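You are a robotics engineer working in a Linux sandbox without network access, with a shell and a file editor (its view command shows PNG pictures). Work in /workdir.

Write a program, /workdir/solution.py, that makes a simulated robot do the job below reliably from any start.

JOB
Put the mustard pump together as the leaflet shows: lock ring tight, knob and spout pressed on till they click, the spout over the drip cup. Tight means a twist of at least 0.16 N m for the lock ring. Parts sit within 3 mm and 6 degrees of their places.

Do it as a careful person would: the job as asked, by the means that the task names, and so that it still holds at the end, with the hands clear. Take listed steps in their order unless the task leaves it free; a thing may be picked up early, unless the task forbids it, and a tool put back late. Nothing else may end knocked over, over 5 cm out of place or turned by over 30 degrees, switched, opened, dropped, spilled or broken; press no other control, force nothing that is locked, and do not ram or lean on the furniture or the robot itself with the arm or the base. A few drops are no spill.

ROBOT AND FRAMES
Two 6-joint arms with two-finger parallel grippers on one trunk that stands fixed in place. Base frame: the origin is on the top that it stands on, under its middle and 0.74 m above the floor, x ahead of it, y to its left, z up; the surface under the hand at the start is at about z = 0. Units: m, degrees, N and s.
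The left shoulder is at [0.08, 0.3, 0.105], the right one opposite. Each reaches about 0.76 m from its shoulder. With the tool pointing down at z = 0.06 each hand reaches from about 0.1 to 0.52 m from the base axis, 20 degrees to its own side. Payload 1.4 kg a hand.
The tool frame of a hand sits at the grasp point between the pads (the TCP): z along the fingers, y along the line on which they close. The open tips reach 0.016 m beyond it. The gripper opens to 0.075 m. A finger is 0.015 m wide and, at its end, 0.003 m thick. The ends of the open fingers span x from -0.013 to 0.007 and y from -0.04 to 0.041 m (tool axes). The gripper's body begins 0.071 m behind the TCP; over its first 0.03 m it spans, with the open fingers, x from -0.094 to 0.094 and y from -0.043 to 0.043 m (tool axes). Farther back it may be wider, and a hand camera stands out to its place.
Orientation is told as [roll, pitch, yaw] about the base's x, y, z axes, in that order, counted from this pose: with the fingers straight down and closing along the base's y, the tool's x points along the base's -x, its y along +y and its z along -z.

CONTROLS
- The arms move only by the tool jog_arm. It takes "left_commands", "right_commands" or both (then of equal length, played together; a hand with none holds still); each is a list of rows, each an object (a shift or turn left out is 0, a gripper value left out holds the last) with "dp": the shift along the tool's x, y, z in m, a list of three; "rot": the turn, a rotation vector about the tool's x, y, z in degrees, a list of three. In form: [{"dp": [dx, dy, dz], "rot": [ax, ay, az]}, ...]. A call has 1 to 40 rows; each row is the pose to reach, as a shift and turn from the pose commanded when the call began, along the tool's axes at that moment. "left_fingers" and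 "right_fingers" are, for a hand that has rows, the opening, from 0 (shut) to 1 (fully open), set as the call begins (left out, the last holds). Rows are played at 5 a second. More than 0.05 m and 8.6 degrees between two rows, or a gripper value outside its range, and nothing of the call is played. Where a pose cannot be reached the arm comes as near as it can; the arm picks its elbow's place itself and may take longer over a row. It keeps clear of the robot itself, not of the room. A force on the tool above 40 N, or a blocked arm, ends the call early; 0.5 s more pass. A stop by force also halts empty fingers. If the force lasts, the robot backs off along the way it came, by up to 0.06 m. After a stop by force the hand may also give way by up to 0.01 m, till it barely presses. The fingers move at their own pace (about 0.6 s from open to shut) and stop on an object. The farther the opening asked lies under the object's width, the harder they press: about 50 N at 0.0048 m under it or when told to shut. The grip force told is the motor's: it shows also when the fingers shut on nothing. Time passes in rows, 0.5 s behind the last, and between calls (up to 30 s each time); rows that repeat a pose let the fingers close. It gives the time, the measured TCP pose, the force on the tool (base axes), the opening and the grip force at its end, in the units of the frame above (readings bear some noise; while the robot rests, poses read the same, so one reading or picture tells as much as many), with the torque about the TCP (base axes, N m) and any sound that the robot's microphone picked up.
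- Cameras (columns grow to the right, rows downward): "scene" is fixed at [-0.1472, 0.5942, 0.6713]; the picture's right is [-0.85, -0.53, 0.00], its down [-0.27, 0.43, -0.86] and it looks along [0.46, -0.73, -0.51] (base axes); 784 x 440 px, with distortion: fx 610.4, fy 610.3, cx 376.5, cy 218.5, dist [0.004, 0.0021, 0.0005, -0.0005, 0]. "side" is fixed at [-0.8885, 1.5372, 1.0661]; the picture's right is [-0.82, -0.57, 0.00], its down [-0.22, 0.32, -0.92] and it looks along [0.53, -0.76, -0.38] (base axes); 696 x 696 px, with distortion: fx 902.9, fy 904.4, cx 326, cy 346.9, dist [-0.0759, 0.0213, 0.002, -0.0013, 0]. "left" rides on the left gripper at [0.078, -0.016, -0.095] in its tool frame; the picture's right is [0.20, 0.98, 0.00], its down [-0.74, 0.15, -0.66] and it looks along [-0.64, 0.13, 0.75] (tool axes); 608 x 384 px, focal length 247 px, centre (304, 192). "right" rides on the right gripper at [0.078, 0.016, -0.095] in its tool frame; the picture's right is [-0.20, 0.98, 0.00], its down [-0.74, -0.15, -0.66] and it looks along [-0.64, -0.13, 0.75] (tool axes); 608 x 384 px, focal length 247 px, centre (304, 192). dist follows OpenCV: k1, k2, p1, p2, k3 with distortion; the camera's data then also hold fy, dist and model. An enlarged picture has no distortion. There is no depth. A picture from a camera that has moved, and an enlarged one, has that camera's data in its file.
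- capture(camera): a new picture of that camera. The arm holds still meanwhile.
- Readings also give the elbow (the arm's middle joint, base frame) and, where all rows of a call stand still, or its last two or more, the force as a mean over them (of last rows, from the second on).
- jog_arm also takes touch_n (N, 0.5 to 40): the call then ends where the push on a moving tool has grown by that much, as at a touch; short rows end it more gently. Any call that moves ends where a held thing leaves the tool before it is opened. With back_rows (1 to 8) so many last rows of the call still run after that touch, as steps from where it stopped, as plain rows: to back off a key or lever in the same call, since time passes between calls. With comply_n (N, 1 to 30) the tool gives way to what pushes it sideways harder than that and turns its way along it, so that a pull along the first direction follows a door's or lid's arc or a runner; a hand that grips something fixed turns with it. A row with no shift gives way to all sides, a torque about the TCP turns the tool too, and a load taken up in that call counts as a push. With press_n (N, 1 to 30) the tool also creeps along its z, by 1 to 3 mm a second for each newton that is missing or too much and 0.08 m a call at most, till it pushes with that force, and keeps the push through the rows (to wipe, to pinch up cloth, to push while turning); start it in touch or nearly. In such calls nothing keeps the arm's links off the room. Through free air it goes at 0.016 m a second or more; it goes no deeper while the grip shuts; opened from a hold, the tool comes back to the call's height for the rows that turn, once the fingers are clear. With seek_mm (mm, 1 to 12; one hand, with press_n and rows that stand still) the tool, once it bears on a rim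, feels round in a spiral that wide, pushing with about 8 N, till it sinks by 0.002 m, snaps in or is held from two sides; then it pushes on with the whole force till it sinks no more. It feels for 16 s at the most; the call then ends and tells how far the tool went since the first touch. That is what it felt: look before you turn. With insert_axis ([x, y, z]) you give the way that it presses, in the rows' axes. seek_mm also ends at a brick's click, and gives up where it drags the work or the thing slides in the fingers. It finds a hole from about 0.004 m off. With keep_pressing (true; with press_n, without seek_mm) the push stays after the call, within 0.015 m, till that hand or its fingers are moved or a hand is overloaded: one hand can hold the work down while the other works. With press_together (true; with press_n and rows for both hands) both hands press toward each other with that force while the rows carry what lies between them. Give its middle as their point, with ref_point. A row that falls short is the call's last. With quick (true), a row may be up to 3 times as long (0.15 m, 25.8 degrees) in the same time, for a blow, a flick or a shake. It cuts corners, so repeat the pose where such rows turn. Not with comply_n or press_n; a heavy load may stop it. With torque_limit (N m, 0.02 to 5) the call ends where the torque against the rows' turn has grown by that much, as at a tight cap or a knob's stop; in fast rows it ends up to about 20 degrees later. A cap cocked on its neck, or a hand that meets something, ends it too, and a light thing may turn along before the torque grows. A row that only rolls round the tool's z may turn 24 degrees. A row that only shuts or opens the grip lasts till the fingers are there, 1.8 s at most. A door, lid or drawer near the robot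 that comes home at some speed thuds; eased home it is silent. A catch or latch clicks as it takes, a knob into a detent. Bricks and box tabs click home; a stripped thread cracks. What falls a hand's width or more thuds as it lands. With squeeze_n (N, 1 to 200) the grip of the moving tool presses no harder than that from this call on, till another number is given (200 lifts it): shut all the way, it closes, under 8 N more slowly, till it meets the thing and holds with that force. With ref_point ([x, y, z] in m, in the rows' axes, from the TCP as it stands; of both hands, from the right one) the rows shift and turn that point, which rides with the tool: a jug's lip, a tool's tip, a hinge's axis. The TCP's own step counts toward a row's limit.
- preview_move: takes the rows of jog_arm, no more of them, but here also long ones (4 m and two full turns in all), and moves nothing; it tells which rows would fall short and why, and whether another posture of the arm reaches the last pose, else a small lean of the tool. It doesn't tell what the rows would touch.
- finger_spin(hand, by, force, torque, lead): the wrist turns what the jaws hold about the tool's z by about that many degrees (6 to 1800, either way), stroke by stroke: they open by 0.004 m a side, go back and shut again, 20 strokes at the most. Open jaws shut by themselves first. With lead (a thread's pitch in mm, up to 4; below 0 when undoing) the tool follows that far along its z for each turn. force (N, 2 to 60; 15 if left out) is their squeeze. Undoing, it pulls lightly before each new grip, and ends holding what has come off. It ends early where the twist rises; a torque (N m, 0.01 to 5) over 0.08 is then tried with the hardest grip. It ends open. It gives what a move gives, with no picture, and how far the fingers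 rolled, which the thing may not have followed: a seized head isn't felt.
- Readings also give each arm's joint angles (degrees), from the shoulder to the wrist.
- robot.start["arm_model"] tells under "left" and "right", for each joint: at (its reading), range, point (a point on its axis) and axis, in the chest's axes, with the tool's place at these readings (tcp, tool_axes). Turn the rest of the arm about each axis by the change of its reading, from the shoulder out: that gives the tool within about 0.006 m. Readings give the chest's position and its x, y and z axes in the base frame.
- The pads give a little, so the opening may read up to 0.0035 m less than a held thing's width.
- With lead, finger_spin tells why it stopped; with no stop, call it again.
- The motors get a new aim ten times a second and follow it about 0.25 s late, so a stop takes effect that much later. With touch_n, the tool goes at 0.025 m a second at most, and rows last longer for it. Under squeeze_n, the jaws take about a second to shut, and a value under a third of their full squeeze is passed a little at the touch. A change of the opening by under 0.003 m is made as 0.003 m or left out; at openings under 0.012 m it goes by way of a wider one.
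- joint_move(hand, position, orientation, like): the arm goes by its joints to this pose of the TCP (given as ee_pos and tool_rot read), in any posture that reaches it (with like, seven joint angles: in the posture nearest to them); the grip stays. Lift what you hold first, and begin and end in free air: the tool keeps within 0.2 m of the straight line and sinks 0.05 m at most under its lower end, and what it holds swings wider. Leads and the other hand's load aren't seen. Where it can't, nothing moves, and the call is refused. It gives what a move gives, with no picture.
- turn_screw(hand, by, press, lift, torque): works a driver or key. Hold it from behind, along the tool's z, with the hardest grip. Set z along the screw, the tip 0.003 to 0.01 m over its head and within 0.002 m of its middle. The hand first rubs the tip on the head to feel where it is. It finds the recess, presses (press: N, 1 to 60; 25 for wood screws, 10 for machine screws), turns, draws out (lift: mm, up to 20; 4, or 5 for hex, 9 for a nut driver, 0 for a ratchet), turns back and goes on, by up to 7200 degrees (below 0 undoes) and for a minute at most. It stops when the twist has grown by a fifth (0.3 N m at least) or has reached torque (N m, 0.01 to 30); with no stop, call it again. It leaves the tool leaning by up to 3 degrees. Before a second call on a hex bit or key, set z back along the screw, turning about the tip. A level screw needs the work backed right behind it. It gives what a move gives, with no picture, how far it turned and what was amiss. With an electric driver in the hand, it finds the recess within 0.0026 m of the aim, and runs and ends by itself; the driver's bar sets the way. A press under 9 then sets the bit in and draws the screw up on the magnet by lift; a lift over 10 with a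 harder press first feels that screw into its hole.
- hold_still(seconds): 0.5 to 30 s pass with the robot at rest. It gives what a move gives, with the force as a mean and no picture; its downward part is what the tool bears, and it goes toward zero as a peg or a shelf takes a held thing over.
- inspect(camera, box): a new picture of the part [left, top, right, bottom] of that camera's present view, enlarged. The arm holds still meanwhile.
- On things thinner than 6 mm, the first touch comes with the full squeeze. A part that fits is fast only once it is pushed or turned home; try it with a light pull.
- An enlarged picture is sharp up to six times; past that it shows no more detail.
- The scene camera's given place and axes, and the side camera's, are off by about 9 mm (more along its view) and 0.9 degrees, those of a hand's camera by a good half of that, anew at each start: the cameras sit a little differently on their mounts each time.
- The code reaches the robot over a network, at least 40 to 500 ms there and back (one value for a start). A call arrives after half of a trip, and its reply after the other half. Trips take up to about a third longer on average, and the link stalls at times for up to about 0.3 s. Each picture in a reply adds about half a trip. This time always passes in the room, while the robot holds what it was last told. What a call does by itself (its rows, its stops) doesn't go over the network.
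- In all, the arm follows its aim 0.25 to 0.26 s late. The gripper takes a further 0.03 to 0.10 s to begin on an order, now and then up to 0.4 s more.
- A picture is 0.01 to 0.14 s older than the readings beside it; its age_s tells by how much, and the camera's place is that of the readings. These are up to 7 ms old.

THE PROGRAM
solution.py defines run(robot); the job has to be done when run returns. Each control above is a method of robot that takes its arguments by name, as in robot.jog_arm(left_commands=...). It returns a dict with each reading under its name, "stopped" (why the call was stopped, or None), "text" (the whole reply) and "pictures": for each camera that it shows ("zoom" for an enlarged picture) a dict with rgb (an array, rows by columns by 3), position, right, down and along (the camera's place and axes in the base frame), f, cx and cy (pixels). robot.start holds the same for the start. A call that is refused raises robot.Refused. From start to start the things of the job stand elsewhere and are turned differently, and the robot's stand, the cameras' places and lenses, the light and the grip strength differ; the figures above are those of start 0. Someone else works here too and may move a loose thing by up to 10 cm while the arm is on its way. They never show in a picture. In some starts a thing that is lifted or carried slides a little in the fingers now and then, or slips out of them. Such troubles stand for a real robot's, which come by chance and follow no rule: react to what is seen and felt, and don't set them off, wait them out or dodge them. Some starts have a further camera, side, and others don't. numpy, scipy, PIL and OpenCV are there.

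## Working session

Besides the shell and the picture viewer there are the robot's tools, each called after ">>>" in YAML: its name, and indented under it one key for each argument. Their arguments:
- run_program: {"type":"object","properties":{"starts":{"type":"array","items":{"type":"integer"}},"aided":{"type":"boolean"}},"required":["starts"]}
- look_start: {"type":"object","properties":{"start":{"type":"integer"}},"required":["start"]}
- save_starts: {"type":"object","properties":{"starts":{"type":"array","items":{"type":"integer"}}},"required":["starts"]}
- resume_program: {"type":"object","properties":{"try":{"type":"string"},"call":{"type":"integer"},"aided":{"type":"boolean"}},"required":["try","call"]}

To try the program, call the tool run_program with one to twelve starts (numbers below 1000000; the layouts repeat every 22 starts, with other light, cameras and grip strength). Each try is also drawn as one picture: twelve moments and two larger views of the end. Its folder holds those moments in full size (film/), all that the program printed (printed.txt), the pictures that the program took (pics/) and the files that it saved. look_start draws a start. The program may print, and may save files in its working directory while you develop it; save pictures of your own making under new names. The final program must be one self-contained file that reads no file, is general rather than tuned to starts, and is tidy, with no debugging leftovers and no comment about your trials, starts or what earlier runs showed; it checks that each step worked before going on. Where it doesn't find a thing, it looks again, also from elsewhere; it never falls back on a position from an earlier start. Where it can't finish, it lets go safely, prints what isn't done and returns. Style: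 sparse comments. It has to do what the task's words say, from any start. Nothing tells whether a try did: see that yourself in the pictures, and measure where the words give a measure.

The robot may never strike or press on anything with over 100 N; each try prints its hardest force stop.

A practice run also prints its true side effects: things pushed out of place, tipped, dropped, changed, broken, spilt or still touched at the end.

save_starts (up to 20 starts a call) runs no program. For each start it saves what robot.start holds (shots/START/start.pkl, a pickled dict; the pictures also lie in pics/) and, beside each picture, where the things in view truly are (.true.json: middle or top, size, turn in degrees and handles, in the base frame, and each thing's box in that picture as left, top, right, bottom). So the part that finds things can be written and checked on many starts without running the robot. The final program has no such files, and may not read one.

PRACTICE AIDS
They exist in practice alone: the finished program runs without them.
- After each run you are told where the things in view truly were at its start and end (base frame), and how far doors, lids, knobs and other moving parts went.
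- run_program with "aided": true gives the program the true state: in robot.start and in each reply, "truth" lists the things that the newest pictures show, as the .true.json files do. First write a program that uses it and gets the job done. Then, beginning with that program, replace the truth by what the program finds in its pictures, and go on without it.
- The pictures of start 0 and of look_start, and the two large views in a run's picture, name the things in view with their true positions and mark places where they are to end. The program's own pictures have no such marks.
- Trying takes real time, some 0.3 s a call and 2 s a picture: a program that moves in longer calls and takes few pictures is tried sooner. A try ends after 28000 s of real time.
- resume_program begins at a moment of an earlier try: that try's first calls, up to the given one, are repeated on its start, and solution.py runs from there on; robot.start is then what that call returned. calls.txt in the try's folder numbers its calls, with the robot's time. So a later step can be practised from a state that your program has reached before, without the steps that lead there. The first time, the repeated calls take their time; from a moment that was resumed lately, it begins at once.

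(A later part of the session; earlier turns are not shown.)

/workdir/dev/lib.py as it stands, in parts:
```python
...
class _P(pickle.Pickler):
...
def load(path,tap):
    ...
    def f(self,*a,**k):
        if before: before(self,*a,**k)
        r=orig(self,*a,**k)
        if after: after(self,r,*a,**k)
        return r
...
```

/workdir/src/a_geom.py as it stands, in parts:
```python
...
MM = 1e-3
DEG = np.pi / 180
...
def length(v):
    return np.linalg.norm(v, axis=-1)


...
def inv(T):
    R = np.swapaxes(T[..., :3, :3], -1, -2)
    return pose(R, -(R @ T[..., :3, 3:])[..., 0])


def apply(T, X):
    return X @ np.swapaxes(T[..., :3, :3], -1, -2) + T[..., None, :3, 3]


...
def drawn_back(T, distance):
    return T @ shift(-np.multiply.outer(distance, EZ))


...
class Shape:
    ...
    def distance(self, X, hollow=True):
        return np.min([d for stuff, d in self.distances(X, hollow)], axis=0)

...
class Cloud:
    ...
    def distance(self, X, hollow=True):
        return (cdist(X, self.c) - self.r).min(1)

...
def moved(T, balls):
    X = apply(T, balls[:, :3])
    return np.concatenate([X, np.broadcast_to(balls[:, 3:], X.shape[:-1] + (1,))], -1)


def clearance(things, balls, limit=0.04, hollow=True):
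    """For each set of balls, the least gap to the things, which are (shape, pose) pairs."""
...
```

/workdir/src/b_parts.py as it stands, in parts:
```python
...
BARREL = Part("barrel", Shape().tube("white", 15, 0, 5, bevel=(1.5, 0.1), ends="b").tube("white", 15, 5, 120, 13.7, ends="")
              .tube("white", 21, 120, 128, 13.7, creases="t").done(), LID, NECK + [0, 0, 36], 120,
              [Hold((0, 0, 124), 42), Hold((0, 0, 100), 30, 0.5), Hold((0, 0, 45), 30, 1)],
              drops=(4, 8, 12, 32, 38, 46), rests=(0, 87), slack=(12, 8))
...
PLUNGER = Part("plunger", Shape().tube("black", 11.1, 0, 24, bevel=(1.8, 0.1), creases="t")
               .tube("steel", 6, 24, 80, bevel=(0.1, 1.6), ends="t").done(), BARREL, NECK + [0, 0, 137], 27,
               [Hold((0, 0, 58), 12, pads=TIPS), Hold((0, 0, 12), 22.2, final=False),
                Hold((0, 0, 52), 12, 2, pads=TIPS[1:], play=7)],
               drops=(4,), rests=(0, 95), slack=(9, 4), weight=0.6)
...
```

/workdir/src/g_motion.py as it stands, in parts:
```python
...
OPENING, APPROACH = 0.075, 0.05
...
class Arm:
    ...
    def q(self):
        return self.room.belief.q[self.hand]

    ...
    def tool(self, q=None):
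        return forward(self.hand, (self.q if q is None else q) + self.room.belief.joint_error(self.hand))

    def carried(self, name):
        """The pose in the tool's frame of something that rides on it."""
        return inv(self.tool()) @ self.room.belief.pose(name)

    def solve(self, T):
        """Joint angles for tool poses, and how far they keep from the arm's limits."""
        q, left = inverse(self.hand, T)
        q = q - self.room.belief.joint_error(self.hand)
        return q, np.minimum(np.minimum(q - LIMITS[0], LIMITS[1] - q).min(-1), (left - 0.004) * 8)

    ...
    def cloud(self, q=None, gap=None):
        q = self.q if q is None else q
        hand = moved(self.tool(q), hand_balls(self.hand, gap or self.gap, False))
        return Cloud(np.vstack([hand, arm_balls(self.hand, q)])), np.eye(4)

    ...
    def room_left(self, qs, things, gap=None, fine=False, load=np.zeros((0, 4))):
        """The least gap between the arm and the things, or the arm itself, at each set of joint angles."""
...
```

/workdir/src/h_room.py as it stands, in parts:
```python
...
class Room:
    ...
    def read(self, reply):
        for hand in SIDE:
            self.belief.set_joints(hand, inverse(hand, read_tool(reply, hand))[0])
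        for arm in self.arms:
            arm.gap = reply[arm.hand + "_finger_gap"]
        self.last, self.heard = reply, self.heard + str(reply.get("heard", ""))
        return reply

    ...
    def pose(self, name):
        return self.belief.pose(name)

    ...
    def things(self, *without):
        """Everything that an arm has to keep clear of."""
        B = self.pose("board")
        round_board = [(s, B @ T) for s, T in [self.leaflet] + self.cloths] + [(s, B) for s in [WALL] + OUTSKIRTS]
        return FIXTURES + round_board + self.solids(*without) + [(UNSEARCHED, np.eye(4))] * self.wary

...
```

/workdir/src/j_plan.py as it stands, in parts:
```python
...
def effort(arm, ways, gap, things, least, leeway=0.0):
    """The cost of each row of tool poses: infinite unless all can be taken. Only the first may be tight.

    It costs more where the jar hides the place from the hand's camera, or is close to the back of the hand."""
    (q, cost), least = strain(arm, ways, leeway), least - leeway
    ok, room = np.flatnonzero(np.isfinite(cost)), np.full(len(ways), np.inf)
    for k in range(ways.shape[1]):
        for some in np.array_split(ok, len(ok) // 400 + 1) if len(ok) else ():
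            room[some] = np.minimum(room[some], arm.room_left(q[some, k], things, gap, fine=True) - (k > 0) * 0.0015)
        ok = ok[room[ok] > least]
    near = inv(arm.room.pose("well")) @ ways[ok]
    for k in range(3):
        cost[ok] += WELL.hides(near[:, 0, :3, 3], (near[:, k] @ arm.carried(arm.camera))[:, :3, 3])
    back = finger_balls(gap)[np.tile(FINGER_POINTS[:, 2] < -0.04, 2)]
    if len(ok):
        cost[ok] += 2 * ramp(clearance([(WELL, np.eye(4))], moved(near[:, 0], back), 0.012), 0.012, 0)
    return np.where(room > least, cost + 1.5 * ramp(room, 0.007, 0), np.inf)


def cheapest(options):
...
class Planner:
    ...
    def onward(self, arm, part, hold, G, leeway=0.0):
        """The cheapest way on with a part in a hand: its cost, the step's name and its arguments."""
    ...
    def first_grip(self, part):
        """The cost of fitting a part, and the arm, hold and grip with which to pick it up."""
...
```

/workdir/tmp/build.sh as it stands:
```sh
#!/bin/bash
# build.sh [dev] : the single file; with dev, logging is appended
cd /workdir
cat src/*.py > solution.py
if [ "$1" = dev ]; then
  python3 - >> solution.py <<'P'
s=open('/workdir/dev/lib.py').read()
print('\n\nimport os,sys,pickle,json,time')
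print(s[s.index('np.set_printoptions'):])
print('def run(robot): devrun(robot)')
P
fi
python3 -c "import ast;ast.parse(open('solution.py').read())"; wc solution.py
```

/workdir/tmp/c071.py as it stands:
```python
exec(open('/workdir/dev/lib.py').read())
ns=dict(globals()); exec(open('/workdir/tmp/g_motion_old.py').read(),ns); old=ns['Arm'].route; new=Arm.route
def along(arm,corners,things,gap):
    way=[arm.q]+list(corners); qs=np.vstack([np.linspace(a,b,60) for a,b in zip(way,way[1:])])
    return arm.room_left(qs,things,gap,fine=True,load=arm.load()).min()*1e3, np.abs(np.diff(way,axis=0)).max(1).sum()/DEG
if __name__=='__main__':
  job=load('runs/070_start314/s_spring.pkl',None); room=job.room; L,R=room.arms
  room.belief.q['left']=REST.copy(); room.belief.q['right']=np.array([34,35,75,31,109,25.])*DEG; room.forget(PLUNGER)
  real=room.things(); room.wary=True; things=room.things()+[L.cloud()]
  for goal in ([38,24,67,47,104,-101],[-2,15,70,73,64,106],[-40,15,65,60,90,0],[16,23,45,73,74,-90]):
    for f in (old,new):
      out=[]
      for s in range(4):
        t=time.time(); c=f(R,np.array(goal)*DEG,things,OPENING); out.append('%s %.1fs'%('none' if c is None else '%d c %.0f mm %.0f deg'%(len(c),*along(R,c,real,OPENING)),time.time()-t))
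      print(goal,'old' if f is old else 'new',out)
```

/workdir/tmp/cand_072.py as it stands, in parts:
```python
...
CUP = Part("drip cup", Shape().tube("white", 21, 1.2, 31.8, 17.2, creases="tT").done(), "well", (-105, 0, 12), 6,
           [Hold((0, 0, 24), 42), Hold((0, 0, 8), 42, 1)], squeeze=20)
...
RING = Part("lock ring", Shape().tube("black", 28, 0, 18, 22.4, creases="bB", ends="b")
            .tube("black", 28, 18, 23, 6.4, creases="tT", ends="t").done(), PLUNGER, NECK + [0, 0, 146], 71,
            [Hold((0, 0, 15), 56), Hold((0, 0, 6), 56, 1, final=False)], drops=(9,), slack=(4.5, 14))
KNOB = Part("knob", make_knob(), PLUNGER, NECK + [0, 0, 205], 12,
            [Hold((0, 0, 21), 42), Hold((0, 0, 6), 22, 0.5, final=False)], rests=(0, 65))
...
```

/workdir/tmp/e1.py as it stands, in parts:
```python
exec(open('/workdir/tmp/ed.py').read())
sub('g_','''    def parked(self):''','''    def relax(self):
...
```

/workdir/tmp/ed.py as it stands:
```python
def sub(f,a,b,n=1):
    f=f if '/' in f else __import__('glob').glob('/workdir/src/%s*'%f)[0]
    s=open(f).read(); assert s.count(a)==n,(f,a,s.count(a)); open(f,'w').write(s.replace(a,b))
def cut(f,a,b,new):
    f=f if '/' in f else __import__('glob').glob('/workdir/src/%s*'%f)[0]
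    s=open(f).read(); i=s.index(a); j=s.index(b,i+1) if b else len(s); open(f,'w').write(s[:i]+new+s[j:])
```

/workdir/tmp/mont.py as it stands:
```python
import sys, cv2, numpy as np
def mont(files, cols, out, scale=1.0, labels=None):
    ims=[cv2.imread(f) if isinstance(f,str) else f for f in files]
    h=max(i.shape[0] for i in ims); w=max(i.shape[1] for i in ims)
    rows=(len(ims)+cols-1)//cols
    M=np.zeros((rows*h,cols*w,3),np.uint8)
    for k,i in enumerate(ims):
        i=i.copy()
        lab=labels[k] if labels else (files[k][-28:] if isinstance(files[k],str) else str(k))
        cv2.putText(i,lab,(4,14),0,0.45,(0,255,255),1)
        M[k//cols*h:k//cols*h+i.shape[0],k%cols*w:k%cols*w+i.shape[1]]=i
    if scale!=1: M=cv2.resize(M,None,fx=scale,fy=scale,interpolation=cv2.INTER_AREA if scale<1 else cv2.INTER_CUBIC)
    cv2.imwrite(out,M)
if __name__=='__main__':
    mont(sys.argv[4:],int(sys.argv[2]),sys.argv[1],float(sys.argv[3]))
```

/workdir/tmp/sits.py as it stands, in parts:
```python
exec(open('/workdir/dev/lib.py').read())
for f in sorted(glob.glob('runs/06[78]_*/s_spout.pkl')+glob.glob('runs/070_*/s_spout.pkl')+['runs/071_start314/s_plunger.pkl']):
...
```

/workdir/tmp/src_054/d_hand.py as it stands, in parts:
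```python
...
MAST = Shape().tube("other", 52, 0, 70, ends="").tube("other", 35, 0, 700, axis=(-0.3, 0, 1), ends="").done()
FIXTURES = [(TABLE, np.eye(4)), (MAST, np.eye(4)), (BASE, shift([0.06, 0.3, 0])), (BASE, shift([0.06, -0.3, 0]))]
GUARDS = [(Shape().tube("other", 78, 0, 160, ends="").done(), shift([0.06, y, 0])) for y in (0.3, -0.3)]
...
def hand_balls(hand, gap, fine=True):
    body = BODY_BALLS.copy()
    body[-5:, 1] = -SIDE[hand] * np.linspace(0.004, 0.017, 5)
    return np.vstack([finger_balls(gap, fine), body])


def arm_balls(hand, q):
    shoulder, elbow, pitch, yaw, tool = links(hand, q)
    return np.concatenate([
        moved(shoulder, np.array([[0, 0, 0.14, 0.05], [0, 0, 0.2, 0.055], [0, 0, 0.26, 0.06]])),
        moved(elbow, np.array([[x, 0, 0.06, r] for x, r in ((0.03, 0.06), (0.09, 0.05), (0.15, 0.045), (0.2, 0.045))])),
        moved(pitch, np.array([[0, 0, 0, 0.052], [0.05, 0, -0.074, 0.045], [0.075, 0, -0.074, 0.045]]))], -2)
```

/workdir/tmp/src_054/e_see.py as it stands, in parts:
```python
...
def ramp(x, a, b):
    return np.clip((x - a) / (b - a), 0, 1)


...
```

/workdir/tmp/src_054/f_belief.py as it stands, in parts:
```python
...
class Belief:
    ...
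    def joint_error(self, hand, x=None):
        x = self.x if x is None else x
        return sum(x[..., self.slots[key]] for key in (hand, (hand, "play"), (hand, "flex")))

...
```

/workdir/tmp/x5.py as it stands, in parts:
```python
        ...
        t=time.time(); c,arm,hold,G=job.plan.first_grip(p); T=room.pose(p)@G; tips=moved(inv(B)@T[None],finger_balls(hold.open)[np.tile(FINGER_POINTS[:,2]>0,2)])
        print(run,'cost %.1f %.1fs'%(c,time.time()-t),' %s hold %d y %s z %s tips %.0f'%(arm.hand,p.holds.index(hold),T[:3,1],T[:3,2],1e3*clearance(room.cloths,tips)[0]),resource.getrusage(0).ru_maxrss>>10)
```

```bash
cd /workdir; grep -h -B12 "REACH" runs/06[5-8]_*/log.txt runs/07[0-2]_*/log.txt | grep -E "GRASP|REACH" | cut -c1-150 | tail -30; cat > tmp/c322.py <<'E'
exec(open('/workdir/dev/lib.py').read())
def report(f,hand,q,gap,back):
    job=load(f,None); room=job.room; arm=room.arms[hand=='right']; q=np.array(q)*DEG
    T=drawn_back(arm.tool(q),-back); q=arm.solve(T)[0]
    hb=moved(arm.tool(q),hand_balls(hand,gap)); ab=arm_balls(hand,q+room.belief.joint_error(hand))
    print(f[5:18],(q/DEG).round(),'tcp',T[:3,3]*1e3,'room %.1f'%(arm.room_left(q[None],room.things(BARREL),gap,fine=True)[0]*1e3))
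    for nm,B in (('hand',hb),('arm',ab)):
        for tn,(s,X) in (('mast',FIXTURES[1]),('baseR',FIXTURES[3]),('guard',GUARDS[1])):
            d=s.distance(apply(inv(X),B[:,:3]),False)-B[:,3]; k=d.argmin(); print('   ',nm,tn,'%.0f'%(d[k]*1e3),k-len(B),B[k]*1e3,end=';')
        print()
    rough=moved(arm.tool(q),hand_balls(hand,gap,False)); own=(length(rough[:,None,:3]-ab[None,:6,:3])-rough[:,None,3]); print('    own',own.min()*1e3-35)
report('runs/072_start322/s_lid.pkl','right',[87,-37,148,40,82,-91],.058,.05)
report('runs/072_start322/s_lid.pkl','right',[99,-48,159,31,97,-81],.058,.05)
report('runs/072_start322/s_lid.pkl','right',[82,-12,126,58,82,-99],.046,.05)
report('runs/072_start322/s_lid.pkl','right',[88,-37,148,40,105,89],.058,.05)
report('runs/072_start325/s_lid.pkl','right',[99,40,69,76,112,-54],.058,.05)
report('runs/072_start325/s_lid.pkl','right',[96,32,75,71,104,-58],.058,.05)
E
python3 tmp/c322.py; ls runs/072_start322/o1[4-7]*barrel*; ls runs/072_start322/film
```

```text
#215 t435 c46 REACH rm can: row 2 (row 2: the arm would meet the other arm; short by 0.011 m and 1.0 degrees)
#172 t414 c46 GRASP barrel right 0 tilt 22 [ 219.4   66.4   15.0] yaw -113.0 lean 87.1
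#180 t433 c46 REACH arm can: row 3 (row 3: the arm would meet the robot's body; short by 0.004 m and 0.0 degrees)
#187 t443 c48 GRASP barrel right 0 tilt 21 [ 219.8   67.4   15.4] yaw -112.8 lean 86.2
#195 t454 c48 REACH arm can: row 5 (row 5: the arm would meet the robot's body; short by 0.005 m and 0.0 degrees)
#139 t394 c53 GRASP barrel right 0 tilt 30 [ 210.1  -27.5   14.7] yaw  -86.8 lean 86.8
#154 t422 c54 REACH arm can: row 1 (row 1: the arm would meet the robot's body; short by 0.003 m and 1.0 degrees)
#201 t538 c73 GRASP barrel right 1 tilt 10 [ 211.0  -28.5   15.4] yaw  -86.5 lean 86.8
#210 t570 c74 REACH arm can: row 6 (row 6: the arm would meet the robot's body; short by 0.003 m and 0.0 degrees)
#142 t358 c58 GRASP barrel right 0 tilt 22 [ 222.4   66.9   15.9] yaw -112.9 lean 87.8
#150 t371 c58 REACH arm can: row 4 (row 4: the arm would meet the robot's body; short by 0.005 m and 0.0 degrees)
072_start322/ [ 88. -26. 153.  24.  83. -90.] tcp [ 87.43 -37.07  35.35] room 2.4
    hand mast 2 -75 [ 50.41 -25.98  72.18   2.83];    hand baseR 89 -6 [  57.36 -125.7   183.94   38.  ];    hand guard 61 -6 [  57.36 -125.7   183.94   38.  ];
    arm mast 51 -1 [ 55.97 -59.23 218.85  45.  ];    arm baseR 41 -10 [  60.67 -340.13  231.42   50.  ];    arm guard 21 -10 [  60.67 -340.13  231.42   50.  ];
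    own 89.102407944582
072_start322/ [ 96. -32. 163.  10.  95. -84.] tcp [ 89.39 -40.51  33.93] room 0.7
    hand mast 3 -151 [ 45.52 -35.55  72.34   3.16];    hand baseR 61 -6 [  37.5  -149.7   161.29   38.  ];    hand guard 36 -6 [  37.5  -149.7   161.29   38.  ];
    arm mast 46 -1 [ 29.36 -90.31 206.52  45.  ];    arm baseR 35 -10 [  67.65 -352.35  224.52   50.  ];    arm guard 10 -3 [  44.54 -194.21  215.17   52.  ];
    own 91.72368366080843
072_start322/ [ 83.  -7. 133.  45.  82. -98.] tcp [110.44 -32.2   32.94] room 7.0
    hand mast 7 -138 [ 16.9   -5.6  107.23   5.37];    hand baseR 123 -272 [ 54.25 -89.45  77.74   4.59];    hand guard 120 -22 [ 34.64 -85.08 109.39  18.  ];
    arm mast 59 -2 [ 81.87 -15.23 207.03  45.  ];    arm baseR 54 -10 [  60.34 -295.61  244.13   50.  ];    arm guard 34 -10 [  60.34 -295.61  244.13   50.  ];
    own 80.2784621657513
072_start322/ [ 83. -27. 153.  23. 102.  84.] tcp [ 82.86 -38.55  34.22] room 3.4
    hand mast 5 -1 [-30.74 -64.08 104.81  24.  ];    hand baseR 89 -6 [  72.62 -126.67  185.77   38.  ];    hand guard 61 -6 [  72.62 -126.67  185.77   38.  ];
    arm mast 72 -1 [ 78.79 -61.29 222.21  45.  ];    arm baseR 41 -10 [  56.73 -341.59  230.66   50.  ];    arm guard 21 -10 [  56.73 -341.59  230.66   50.  ];
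    own 89.3880719133107
072_start325/ [ 96.  41.  78.  65. 112. -57.] tcp [107.5  112.67  26.33] room 3.6
    hand mast 28 -160 [38.37 76.65 68.72  5.63];    hand baseR 265 -176 [71.38 63.86 70.71  4.92];    hand guard 266 -1 [131.09  61.36 150.22  24.  ];
    arm mast 26 -6 [ 22.44  -0.07 312.39  50.  ];    arm baseR 41 -10 [  46.02 -188.33  210.06   50.  ];    arm guard 11 -10 [  46.02 -188.33  210.06   50.  ];
    own 67.8302216520374
072_start325/ [ 94.  34.  83.  61. 104. -60.] tcp [103.15 112.6   39.8 ] room 17.2
    hand mast 30 -158 [26.69 79.38 86.04  5.63];    hand baseR 264 -176 [74.55 59.83 85.13  4.92];    hand guard 261 -1 [145.72  52.31 154.22  24.  ];
    arm mast 42 -5 [ 31.46  29.32 308.74  45.  ];    arm baseR 42 -10 [  51.42 -201.05  220.36   50.  ];    arm guard 14 -10 [  51.42 -201.05  220.36   50.  ];
    own 70.81623297165018
runs/072_start322/o144_r_barrel.jpg
runs/072_start322/o145_s_barrel.jpg
runs/072_start322/o147_r_barrel.jpg
runs/072_start322/o150_r_barrel.jpg
runs/072_start322/o153_r_barrel.jpg
runs/072_start322/o161_r_barrel.jpg
runs/072_start322/o165_r_barrel.jpg
runs/072_start322/o166_s_barrel.jpg
runs/072_start322/o168_r_barrel.jpg
runs/072_start322/o176_r_barrel.jpg
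00_0s.png
01_50s.png
02_92s.png
03_171s.png
04_244s.png
05_350s.png
06_438s.png
07_631s.png
08_873s.png
09_1084s.png
10_1274s.png
11_1453s.png
```

```bash
cd /workdir; grep -l "NoWay" runs/0[5-7]*/log.txt | tr '\n' ' '; cat > tmp/c322b.py <<'E'
exec(open('/workdir/dev/lib.py').read())
for f in ['072_start322','072_start325','068_start303','072_start318','070_start307','070_start309','070_start311']:
    job=load('runs/%s/s_lid.pkl'%f,None); room=job.room; t=time.time()
    for job.plan.leeway in np.array([0,2,4,5.5,7])*MM:
        c,*g=job.plan.first_grip(BARREL)
        if np.isfinite(c): break
    arm,hold,G=g; T=room.pose(BARREL)@G; q=arm.solve(T)[0]
    print(f,'leeway',job.plan.leeway,'cost %.1f'%c,arm.hand,BARREL.holds.index(hold),(q/DEG).round(),'mast hand %.0f arm %.0f'%tuple(clearance([FIXTURES[1]],b[None],0.08)[0]*1e3 for b in (moved(T,hand_balls(arm.hand,hold.open)),arm_balls(arm.hand,q))),job.plan.onward(arm,BARREL,hold,G)[1],'%.1fs'%(time.time()-t))
E
python3 tmp/c322b.py; python3 - <<'E'
exec(open('/workdir/tmp/ed.py').read())
sub('j_','''    It costs more where the jar hides the place from the hand's camera, or is close to the back of the hand."""''','''    It costs more where the jar hides the place from the hand's camera or is close to the back of the hand,
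    and close to the robot's mast."""''')
sub('j_','''moved(near[:, 0], back), 0.012), 0.012, 0)
''','''moved(near[:, 0], back), 0.012), 0.012, 0)
        whole = [moved(ways[ok, 0], hand_balls(arm.hand, gap, False)), arm_balls(arm.hand, q[ok, 0]) + [0, 0, 0, 0.02]]
        cost[ok] += 5 * ramp(clearance([(MAST, np.eye(4))], np.concatenate(whole, 1), 0.02), 0.02, 0)
''')
E
python3 tmp/c322b.py
```

```text
runs/072_start318/log.txt 072_start322 leeway 0.0 cost 7.1 right 0 [ 88. -25. 154.  23.  83. -90.] mast hand 1 arm 59 place 7.8s
072_start325 leeway 0.0 cost 4.1 right 0 [ 96.  41.  78.  65. 112. -57.] mast hand 30 arm 31 place 2.4s
068_start303 leeway 0.0 cost 3.9 right 0 [ 96.  42.  77.  65. 111. -55.] mast hand 29 arm 30 place 2.4s
072_start318 leeway 0.0 cost 6.5 left 2 [75. 26. 96. 57. 88. 80.] mast hand 35 arm 80 hand_over 6.9s
070_start307 leeway 0.0 cost 6.0 right 0 [108. -28. 155.  25. 105. -71.] mast hand 0 arm 17 place 2.0s
070_start309 leeway 0.0 cost 3.9 right 0 [127.   6. 142.  54. 127. -56.] mast hand 15 arm 30 place 2.3s
070_start311 leeway 0.0 cost 2.9 right 0 [ 64. -26. 134.  27.  91.   5.] mast hand 80 arm 80 place 2.7s
072_start322 leeway 0.0 cost 8.0 right 2 [ 58.  14. 114.  56.  84.  58.] mast hand 47 arm 80 hand_over 10.4s
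072_start325 leeway 0.0 cost 4.3 right 0 [ 94.  36.  82.  61. 105. -60.] mast hand 30 arm 44 place 2.3s
068_start303 leeway 0.0 cost 4.2 right 0 [ 94.  37.  82.  60. 105. -59.] mast hand 29 arm 45 place 2.3s
072_start318 leeway 0.0 cost 6.8 left 2 [75. 26. 96. 57. 88. 80.] mast hand 35 arm 80 hand_over 5.9s
070_start307 leeway 0.0 cost 8.1 right 1 [ 65.   3. 127.  52.  81.  66.] mast hand 28 arm 80 put_down 8.5s
070_start309 leeway 0.0 cost 4.8 right 0 [129. -12. 154.  41. 129. -53.] mast hand 27 arm 46 place 2.2s
070_start311 leeway 0.0 cost 2.9 right 0 [ 64. -26. 134.  27.  91.   5.] mast hand 80 arm 80 place 2.6s
```

```bash
cd /workdir; grep -A6 "^#236 .*travel" runs/072_start318/log.txt | cut -c1-170; sed -n '/^#241/,/DONE plunger/p' runs/072_start318/log.txt | grep -v " obs " | cut -c1-150 | head -30; cat > tmp/c318.py <<'E'
__name__='x'
exec(open('/workdir/tmp/c071.py').read())
for seed in range(6):
    job=load('runs/072_start318/s_held234.pkl',None); room=job.room; L,R=room.arms
    if seed: room.rng=np.random.default_rng(seed)
    cost,name,*how=job.plan.onward(R,PLUNGER,R.hold,inv(R.carried(PLUNGER)),1.5*MM)
    if name!='hand_over': print(name); continue
    T,hold,G=how; room.belief.q['right']=R.aim=R.solve(T@inv(R.carried(PLUNGER)))[0]
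    goal=L.solve(drawn_back(room.pose(PLUNGER)@G,APPROACH))[0]; things=room.things()+[R.cloud()]
    print((R.q/DEG).round(),(L.q/DEG).round(),(goal/DEG).round(),'gap start %.0f'%(L.gap*1e3),'goal room',[round(L.room_left(goal[None],[R.cloud()],g)[0]*1e3) for g in (hold.open,max(L.gap,hold.open))],[f(L,goal,things,max(L.gap,hold.open)) is not None for f in (old,new)])
E
python3 tmp/c318.py
```

```text
#236 t603 c68  travel r [ 54  15 108 -20  92  14] [ 2.13 -0.33 -0.45]
#238 t603 c68  obs r:unger 0.88/69 0.1
#238 t603 c68 GRASP plunger left 0 tilt 41 [ 391.4  132.4  146.6] yaw  139.2 lean 34.1
#238 t603 c68 TROUBLE NoWay no free way for the left arm None
#241 t609 c68  glide r z 168.6 [ 0.31 -0.4  -8.13] F [-0.1, -0.3, -2.3] T [0.01, -0.02, -0.02]
#241 t609 c69 ONWARD put_down 7.7
#243 t624 c69  travel r [-77 -25 137  65  99 103] [-0.54  2.21  0.24]
#241 t609 c68  glide r z 168.6 [ 0.31 -0.4  -8.13] F [-0.1, -0.3, -2.3] T [0.01, -0.02, -0.02]
#241 t609 c69 ONWARD put_down 7.7
#243 t624 c69  travel r [-77 -25 137  65  99 103] [-0.54  2.21  0.24]
#249 t631 c69  settle r [ 0.02 -0.21 -0.06] off [ 0.1 -0.   0.  -0.1  0.2  0.4]
#250 t634 c69  glide r z 19.3 [-0.21 -0.57  4.56] F [-0.3, -3.2, 5.0] T [0.1, 0.02, 0.06]
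#252 t637 c69  grip r 33.3 0.0
#253 t640 c69  glide r z 73.3 [-1.68 -0.58 -0.12] F [0.3, 0.4, -0.2] T [-0.05, -0.01, -0.05]
#253 t640 c70 GRASP plunger right 0 tilt 35 [ 113.9 -447.5   12.9] yaw  -87.2 lean 95.0
#254 t645 c70  travel r [-136    7  126   70   67   38] [0.93 2.96 2.37]
#259 t650 c71  settle r [-0.17 -0.08 -2.15] off [ 0.1  0.1 -0.  -0.5 -0.2 -0. ]
#262 t655 c71  settle r [-0.43  1.84  1.88] off [ 0.4  0.3  0.1 -1.1 -0.4  0.4]
#265 t659 c71  settle r [-0.19  1.64  1.57] off [ 0.6  0.4  0.2 -1.7 -0.6  0.5]
#268 t664 c71  settle r [-0.02  1.54  1.78] off [ 0.7  0.5  0.4 -2.3 -0.9  0.6]
#270 t666 c71  glide r z 17.9 [0.74 0.47 3.43] F [-5.3, 4.1, 7.1] T [-0.03, 0.04, -0.13]
#271 t668 c71  grip r 10.9 55.8
#272 t672 c71  glide r z 66.1 [-0.88 -4.25 -3.  ] F [0.9, 1.5, 0.2] T [0.06, -0.01, 0.01]
#273 t672 c71 SAVED s_held273
#273 t672 c71 ONWARD place 1.6
#275 t685 c71  travel r [ 18 -36 112  41  87   3] [5.41 7.92 5.3 ]
#276 t692 c72  travel l [37 38 52 56 34 72] [ 0.15 -0.22  4.87]
#282 t700 c72  settle r [-0.01  1.12  0.37] off [-0.1  0.1 -0.1 -0.2 -0.3  0.3]
#284 t700 c73  lower aside 1.0 h 32.9 end 4.0
#285 t705 c73  glide r z 232.9 [0.05 0.48 3.62] F [1.0, 0.5, 1.1] T [-0.05, 0.05, 0.01]
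#286 t708 c73  glide r z 220.6 [0.72 0.88 2.96] F [1.1, -0.5, 0.4] T [-0.04, 0.0, 0.03]
#287 t710 c73  glide r z 216.9 [0.59 1.16 2.22] F [0.4, -1.3, 0.4] T [-0.05, 0.05, 0.03]
#287 t710 c73  lowered True aside 1.7 h 6.3
#289 t713 c73  grip r 22.7 0.0
#290 t716 c73  glide r z 246.0 [ 0.75  0.93 -1.15] F [-1.5, -1.1, -4.0] T [-0.02, -0.06, 0.05]
#293 t716 c73 SITS True aside 0.7 h -0.3
#293 t716 c73 SITS True aside 0.7 h -0.3
[ 54.  15. 108. -20.  92.  14.] [-40.  15.  65.  60.  90.   0.] [11. -7. 92. 55. 76. 18.] gap start 75 goal room [30, 15] [True, True]
[ 35.   4. 119. -24.  67.  17.] [-40.  15.  65.  60.  90.   0.] [14. 11. 76. 53. 53.  2.] gap start 75 goal room [40, 38] [True, True]
[ 42.  -7. 136. -35.  36.   2.] [-40.  15.  65.  60.  90.   0.] [  2. -27. 123.  49.  13. -52.] gap start 75 goal room [40, 40] [True, True]
[ 34. -12. 142. -35.  61.  13.] [-40.  15.  65.  60.  90.   0.] [37. -9. 99. 40. 84. 25.] gap start 75 goal room [40, 31] [True, True]
[ 27.  14. 111. -37.  27.  -4.] [-40.  15.  65.  60.  90.   0.] [  6. -10. 107.  20.  29. -27.] gap start 75 goal room [40, 40] [True, True]
[ 54. -21. 149. -45.  71.  -3.] [-40.  15.  65.  60.  90.   0.] [ 10. -26. 115.  52.  20. -54.] gap start 75 goal room [40, 40] [True, True]
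```

```bash
cd /workdir; python3 - <<'E'
exec(open('/workdir/tmp/ed.py').read())
sub('j_','''    and close to the robot's mast."""''','''    and close to the robot's mast and feet."""''')
cut('j_','        whole = [moved(ways[ok, 0]','    return np.where(room > least','''        own = np.minimum(clearance(FIXTURES[1:], moved(ways[ok, 0], hand_balls(arm.hand, gap, False)), 0.02),
                         clearance([(MAST, np.eye(4))], arm_balls(arm.hand, q[ok, 0])) - 0.02)
        cost[ok] += 5 * ramp(own, 0.02, 0)
''')
E
grep -n "^def effort" -A26 src/j_plan.py; python3 tmp/c322b.py; cat > tmp/cmp.py <<'E'
exec(open('/workdir/dev/lib.py').read())
ns={}; exec(open('/workdir/tmp/cand_072.py').read(),ns); import types
old=types.FunctionType(ns['effort'].__code__,globals(),'effort',(0.0,)); new=effort
for d in sorted(glob.glob('runs/072_*'))[int(sys.argv[1])::2]:
    out=[]
    for part,prev in ((CUP,'found'),(RING,'plunger'),(KNOB,'lockring')):
        r=[]
        for effort in (old,new):
            job=load(d+'/s_%s.pkl'%prev,None); c,*g=job.plan.first_grip(part); r.append(c)
        out.append('%s %.1f>%.1f'%(part.name[-4:],*r))
    print(d[5:],*out,flush=True)
E
(python3 tmp/cmp.py 0 > tmp/r0.txt 2>&1 &); python3 tmp/cmp.py 1; sleep 8; cat tmp/r0.txt
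```

```text
36:def effort(arm, ways, gap, things, least, leeway=0.0):
37-    """The cost of each row of tool poses: infinite unless all can be taken. Only the first may be tight.
38-
39-    It costs more where the jar hides the place from the hand's camera or is close to the back of the hand,
40-    and close to the robot's mast and feet."""
41-    (q, cost), least = strain(arm, ways, leeway), least - leeway
42-    ok, room = np.flatnonzero(np.isfinite(cost)), np.full(len(ways), np.inf)
43-    for k in range(ways.shape[1]):
44-        for some in np.array_split(ok, len(ok) // 400 + 1) if len(ok) else ():
45-            room[some] = np.minimum(room[some], arm.room_left(q[some, k], things, gap, fine=True) - (k > 0) * 0.0015)
46-        ok = ok[room[ok] > least]
47-    near = inv(arm.room.pose("well")) @ ways[ok]
48-    for k in range(3):
49-        cost[ok] += WELL.hides(near[:, 0, :3, 3], (near[:, k] @ arm.carried(arm.camera))[:, :3, 3])
50-    back = finger_balls(gap)[np.tile(FINGER_POINTS[:, 2] < -0.04, 2)]
51-    if len(ok):
52-        cost[ok] += 2 * ramp(clearance([(WELL, np.eye(4))], moved(near[:, 0], back), 0.012), 0.012, 0)
53-        own = np.minimum(clearance(FIXTURES[1:], moved(ways[ok, 0], hand_balls(arm.hand, gap, False)), 0.02),
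54-                         clearance([(MAST, np.eye(4))], arm_balls(arm.hand, q[ok, 0])) - 0.02)
55-        cost[ok] += 5 * ramp(own, 0.02, 0)
56-    return np.where(room > least, cost + 1.5 * ramp(room, 0.007, 0), np.inf)
57-
58-
59-def cheapest(options):
60-    return min(options, key=lambda option: option[0], default=(np.inf,))
61-
62-
072_start322 leeway 0.0 cost 8.0 right 2 [ 58.  14. 114.  56.  84.  58.] mast hand 47 arm 80 hand_over 10.1s
072_start325 leeway 0.0 cost 4.3 right 0 [ 94.  36.  82.  61. 105. -60.] mast hand 30 arm 44 place 2.3s
068_start303 leeway 0.0 cost 4.2 right 0 [ 94.  37.  82.  60. 105. -59.] mast hand 29 arm 45 place 2.3s
072_start318 leeway 0.0 cost 6.8 left 2 [75. 26. 96. 57. 88. 80.] mast hand 35 arm 80 hand_over 6.0s
070_start307 leeway 0.0 cost 8.1 right 0 [ 67.  -8. 137.  44.  77.  69.] mast hand 23 arm 80 put_down 8.2s
070_start309 leeway 0.0 cost 4.9 right 0 [110. -37. 157.  42. 105. -79.] mast hand 38 arm 44 place 2.2s
070_start311 leeway 0.0 cost 2.9 right 0 [ 64. -26. 134.  27.  91.   5.] mast hand 80 arm 80 place 2.5s
072_start317  cup 2.3>2.3 ring 1.0>1.0 knob 1.3>1.3
072_start319  cup 2.0>2.0 ring 3.9>3.9 knob 1.1>1.1
072_start322  cup 2.3>2.3 ring 1.5>1.5 knob 1.5>1.5
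072_start326  cup 2.3>2.3 ring 4.3>4.3 knob 1.0>1.0
072_start336  cup 2.4>2.4 ring 1.7>1.7 knob 1.1>1.1
072_start316  cup 6.5>6.5 ring 2.1>2.1 knob 1.1>1.1
072_start318  cup 2.1>2.1 ring 1.3>1.3 knob 1.1>1.1
072_start321  cup 2.0>2.0 ring 4.0>4.0 knob 1.1>1.1
072_start325  cup 2.5>2.5 ring 2.0>2.0 knob 1.1>1.1
072_start328  cup 2.4>2.4 ring 1.9>1.9 knob 4.0>4.0
```

```bash
cd /workdir; tmp/build.sh; cp solution.py tmp/cand_073.py; awk 'length>130' solution.py | wc -l; sed -n 1,45p solution.py; python3 - <<'E'
import ast,re,collections
s=open('/workdir/solution.py').read(); t=ast.parse(s)
names=[n.name for n in ast.walk(t) if isinstance(n,(ast.FunctionDef,ast.ClassDef))]+[x.id for n in t.body if isinstance(n,ast.Assign) for y in n.targets for x in ast.walk(y) if isinstance(x,ast.Name)]+[a.asname or a.name for n in t.body if isinstance(n,(ast.Import,ast.ImportFrom)) for a in n.names]
w=collections.Counter(re.findall(r'\w+',s)); print('unused',[n for n in names if w[n]<2]); print(re.findall(r'.*(?:open\(|pickle|truth|imwrite|/workdir).*',s)); print(re.findall(r'.*print\(.*',s))
E
ls runs | sed 's/.*start//' | sort -n | uniq | awk '$1>=320' | tr '\n' ' '
```

```text
  2376  15560 122738 solution.py
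0
"""Puts the mustard pump together: cup, lid, barrel, ball, spring, plunger, lock ring, knob, spout.

The cameras and the arms' joints are calibrated on the drying board and the well. The parts are
found by colour and fitted by their outlines. Grips and paths are planned against a model of the room.
"""
from collections import Counter
from contextlib import suppress
from functools import cache

import cv2
import numpy as np
from scipy.ndimage import binary_opening, gaussian_filter, gaussian_filter1d, maximum_filter
from scipy.spatial import ConvexHull, KDTree
from scipy.spatial.distance import cdist
from scipy.spatial.transform import Rotation

MM = 1e-3
DEG = np.pi / 180
EX, EY, EZ = np.eye(3)


class Failed(Exception):
    """A step did not work."""


class Stopped(Failed):
    """The robot ended a move early."""


class Shifted(Failed):
    """The well is not where it was."""


class Lost(Failed):
    """A part can't be found."""


class NoWay(Failed):
    """An arm has no free way; nothing has moved."""


# ---------------------------------------------------------------- poses

def unit(v):
    return v / (np.linalg.norm(v, axis=-1, keepdims=True) + 1e-12)
unused ['run', '__contains__']
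[]
['        print("Trying the %s again: %s" % (part.name, trouble))', '        print("Gave up:", error)', '    print("Not in place: " + ", ".join(left) if left else "The pump is put together.")']
321 322 323 325 326 328 334 336 356 
```

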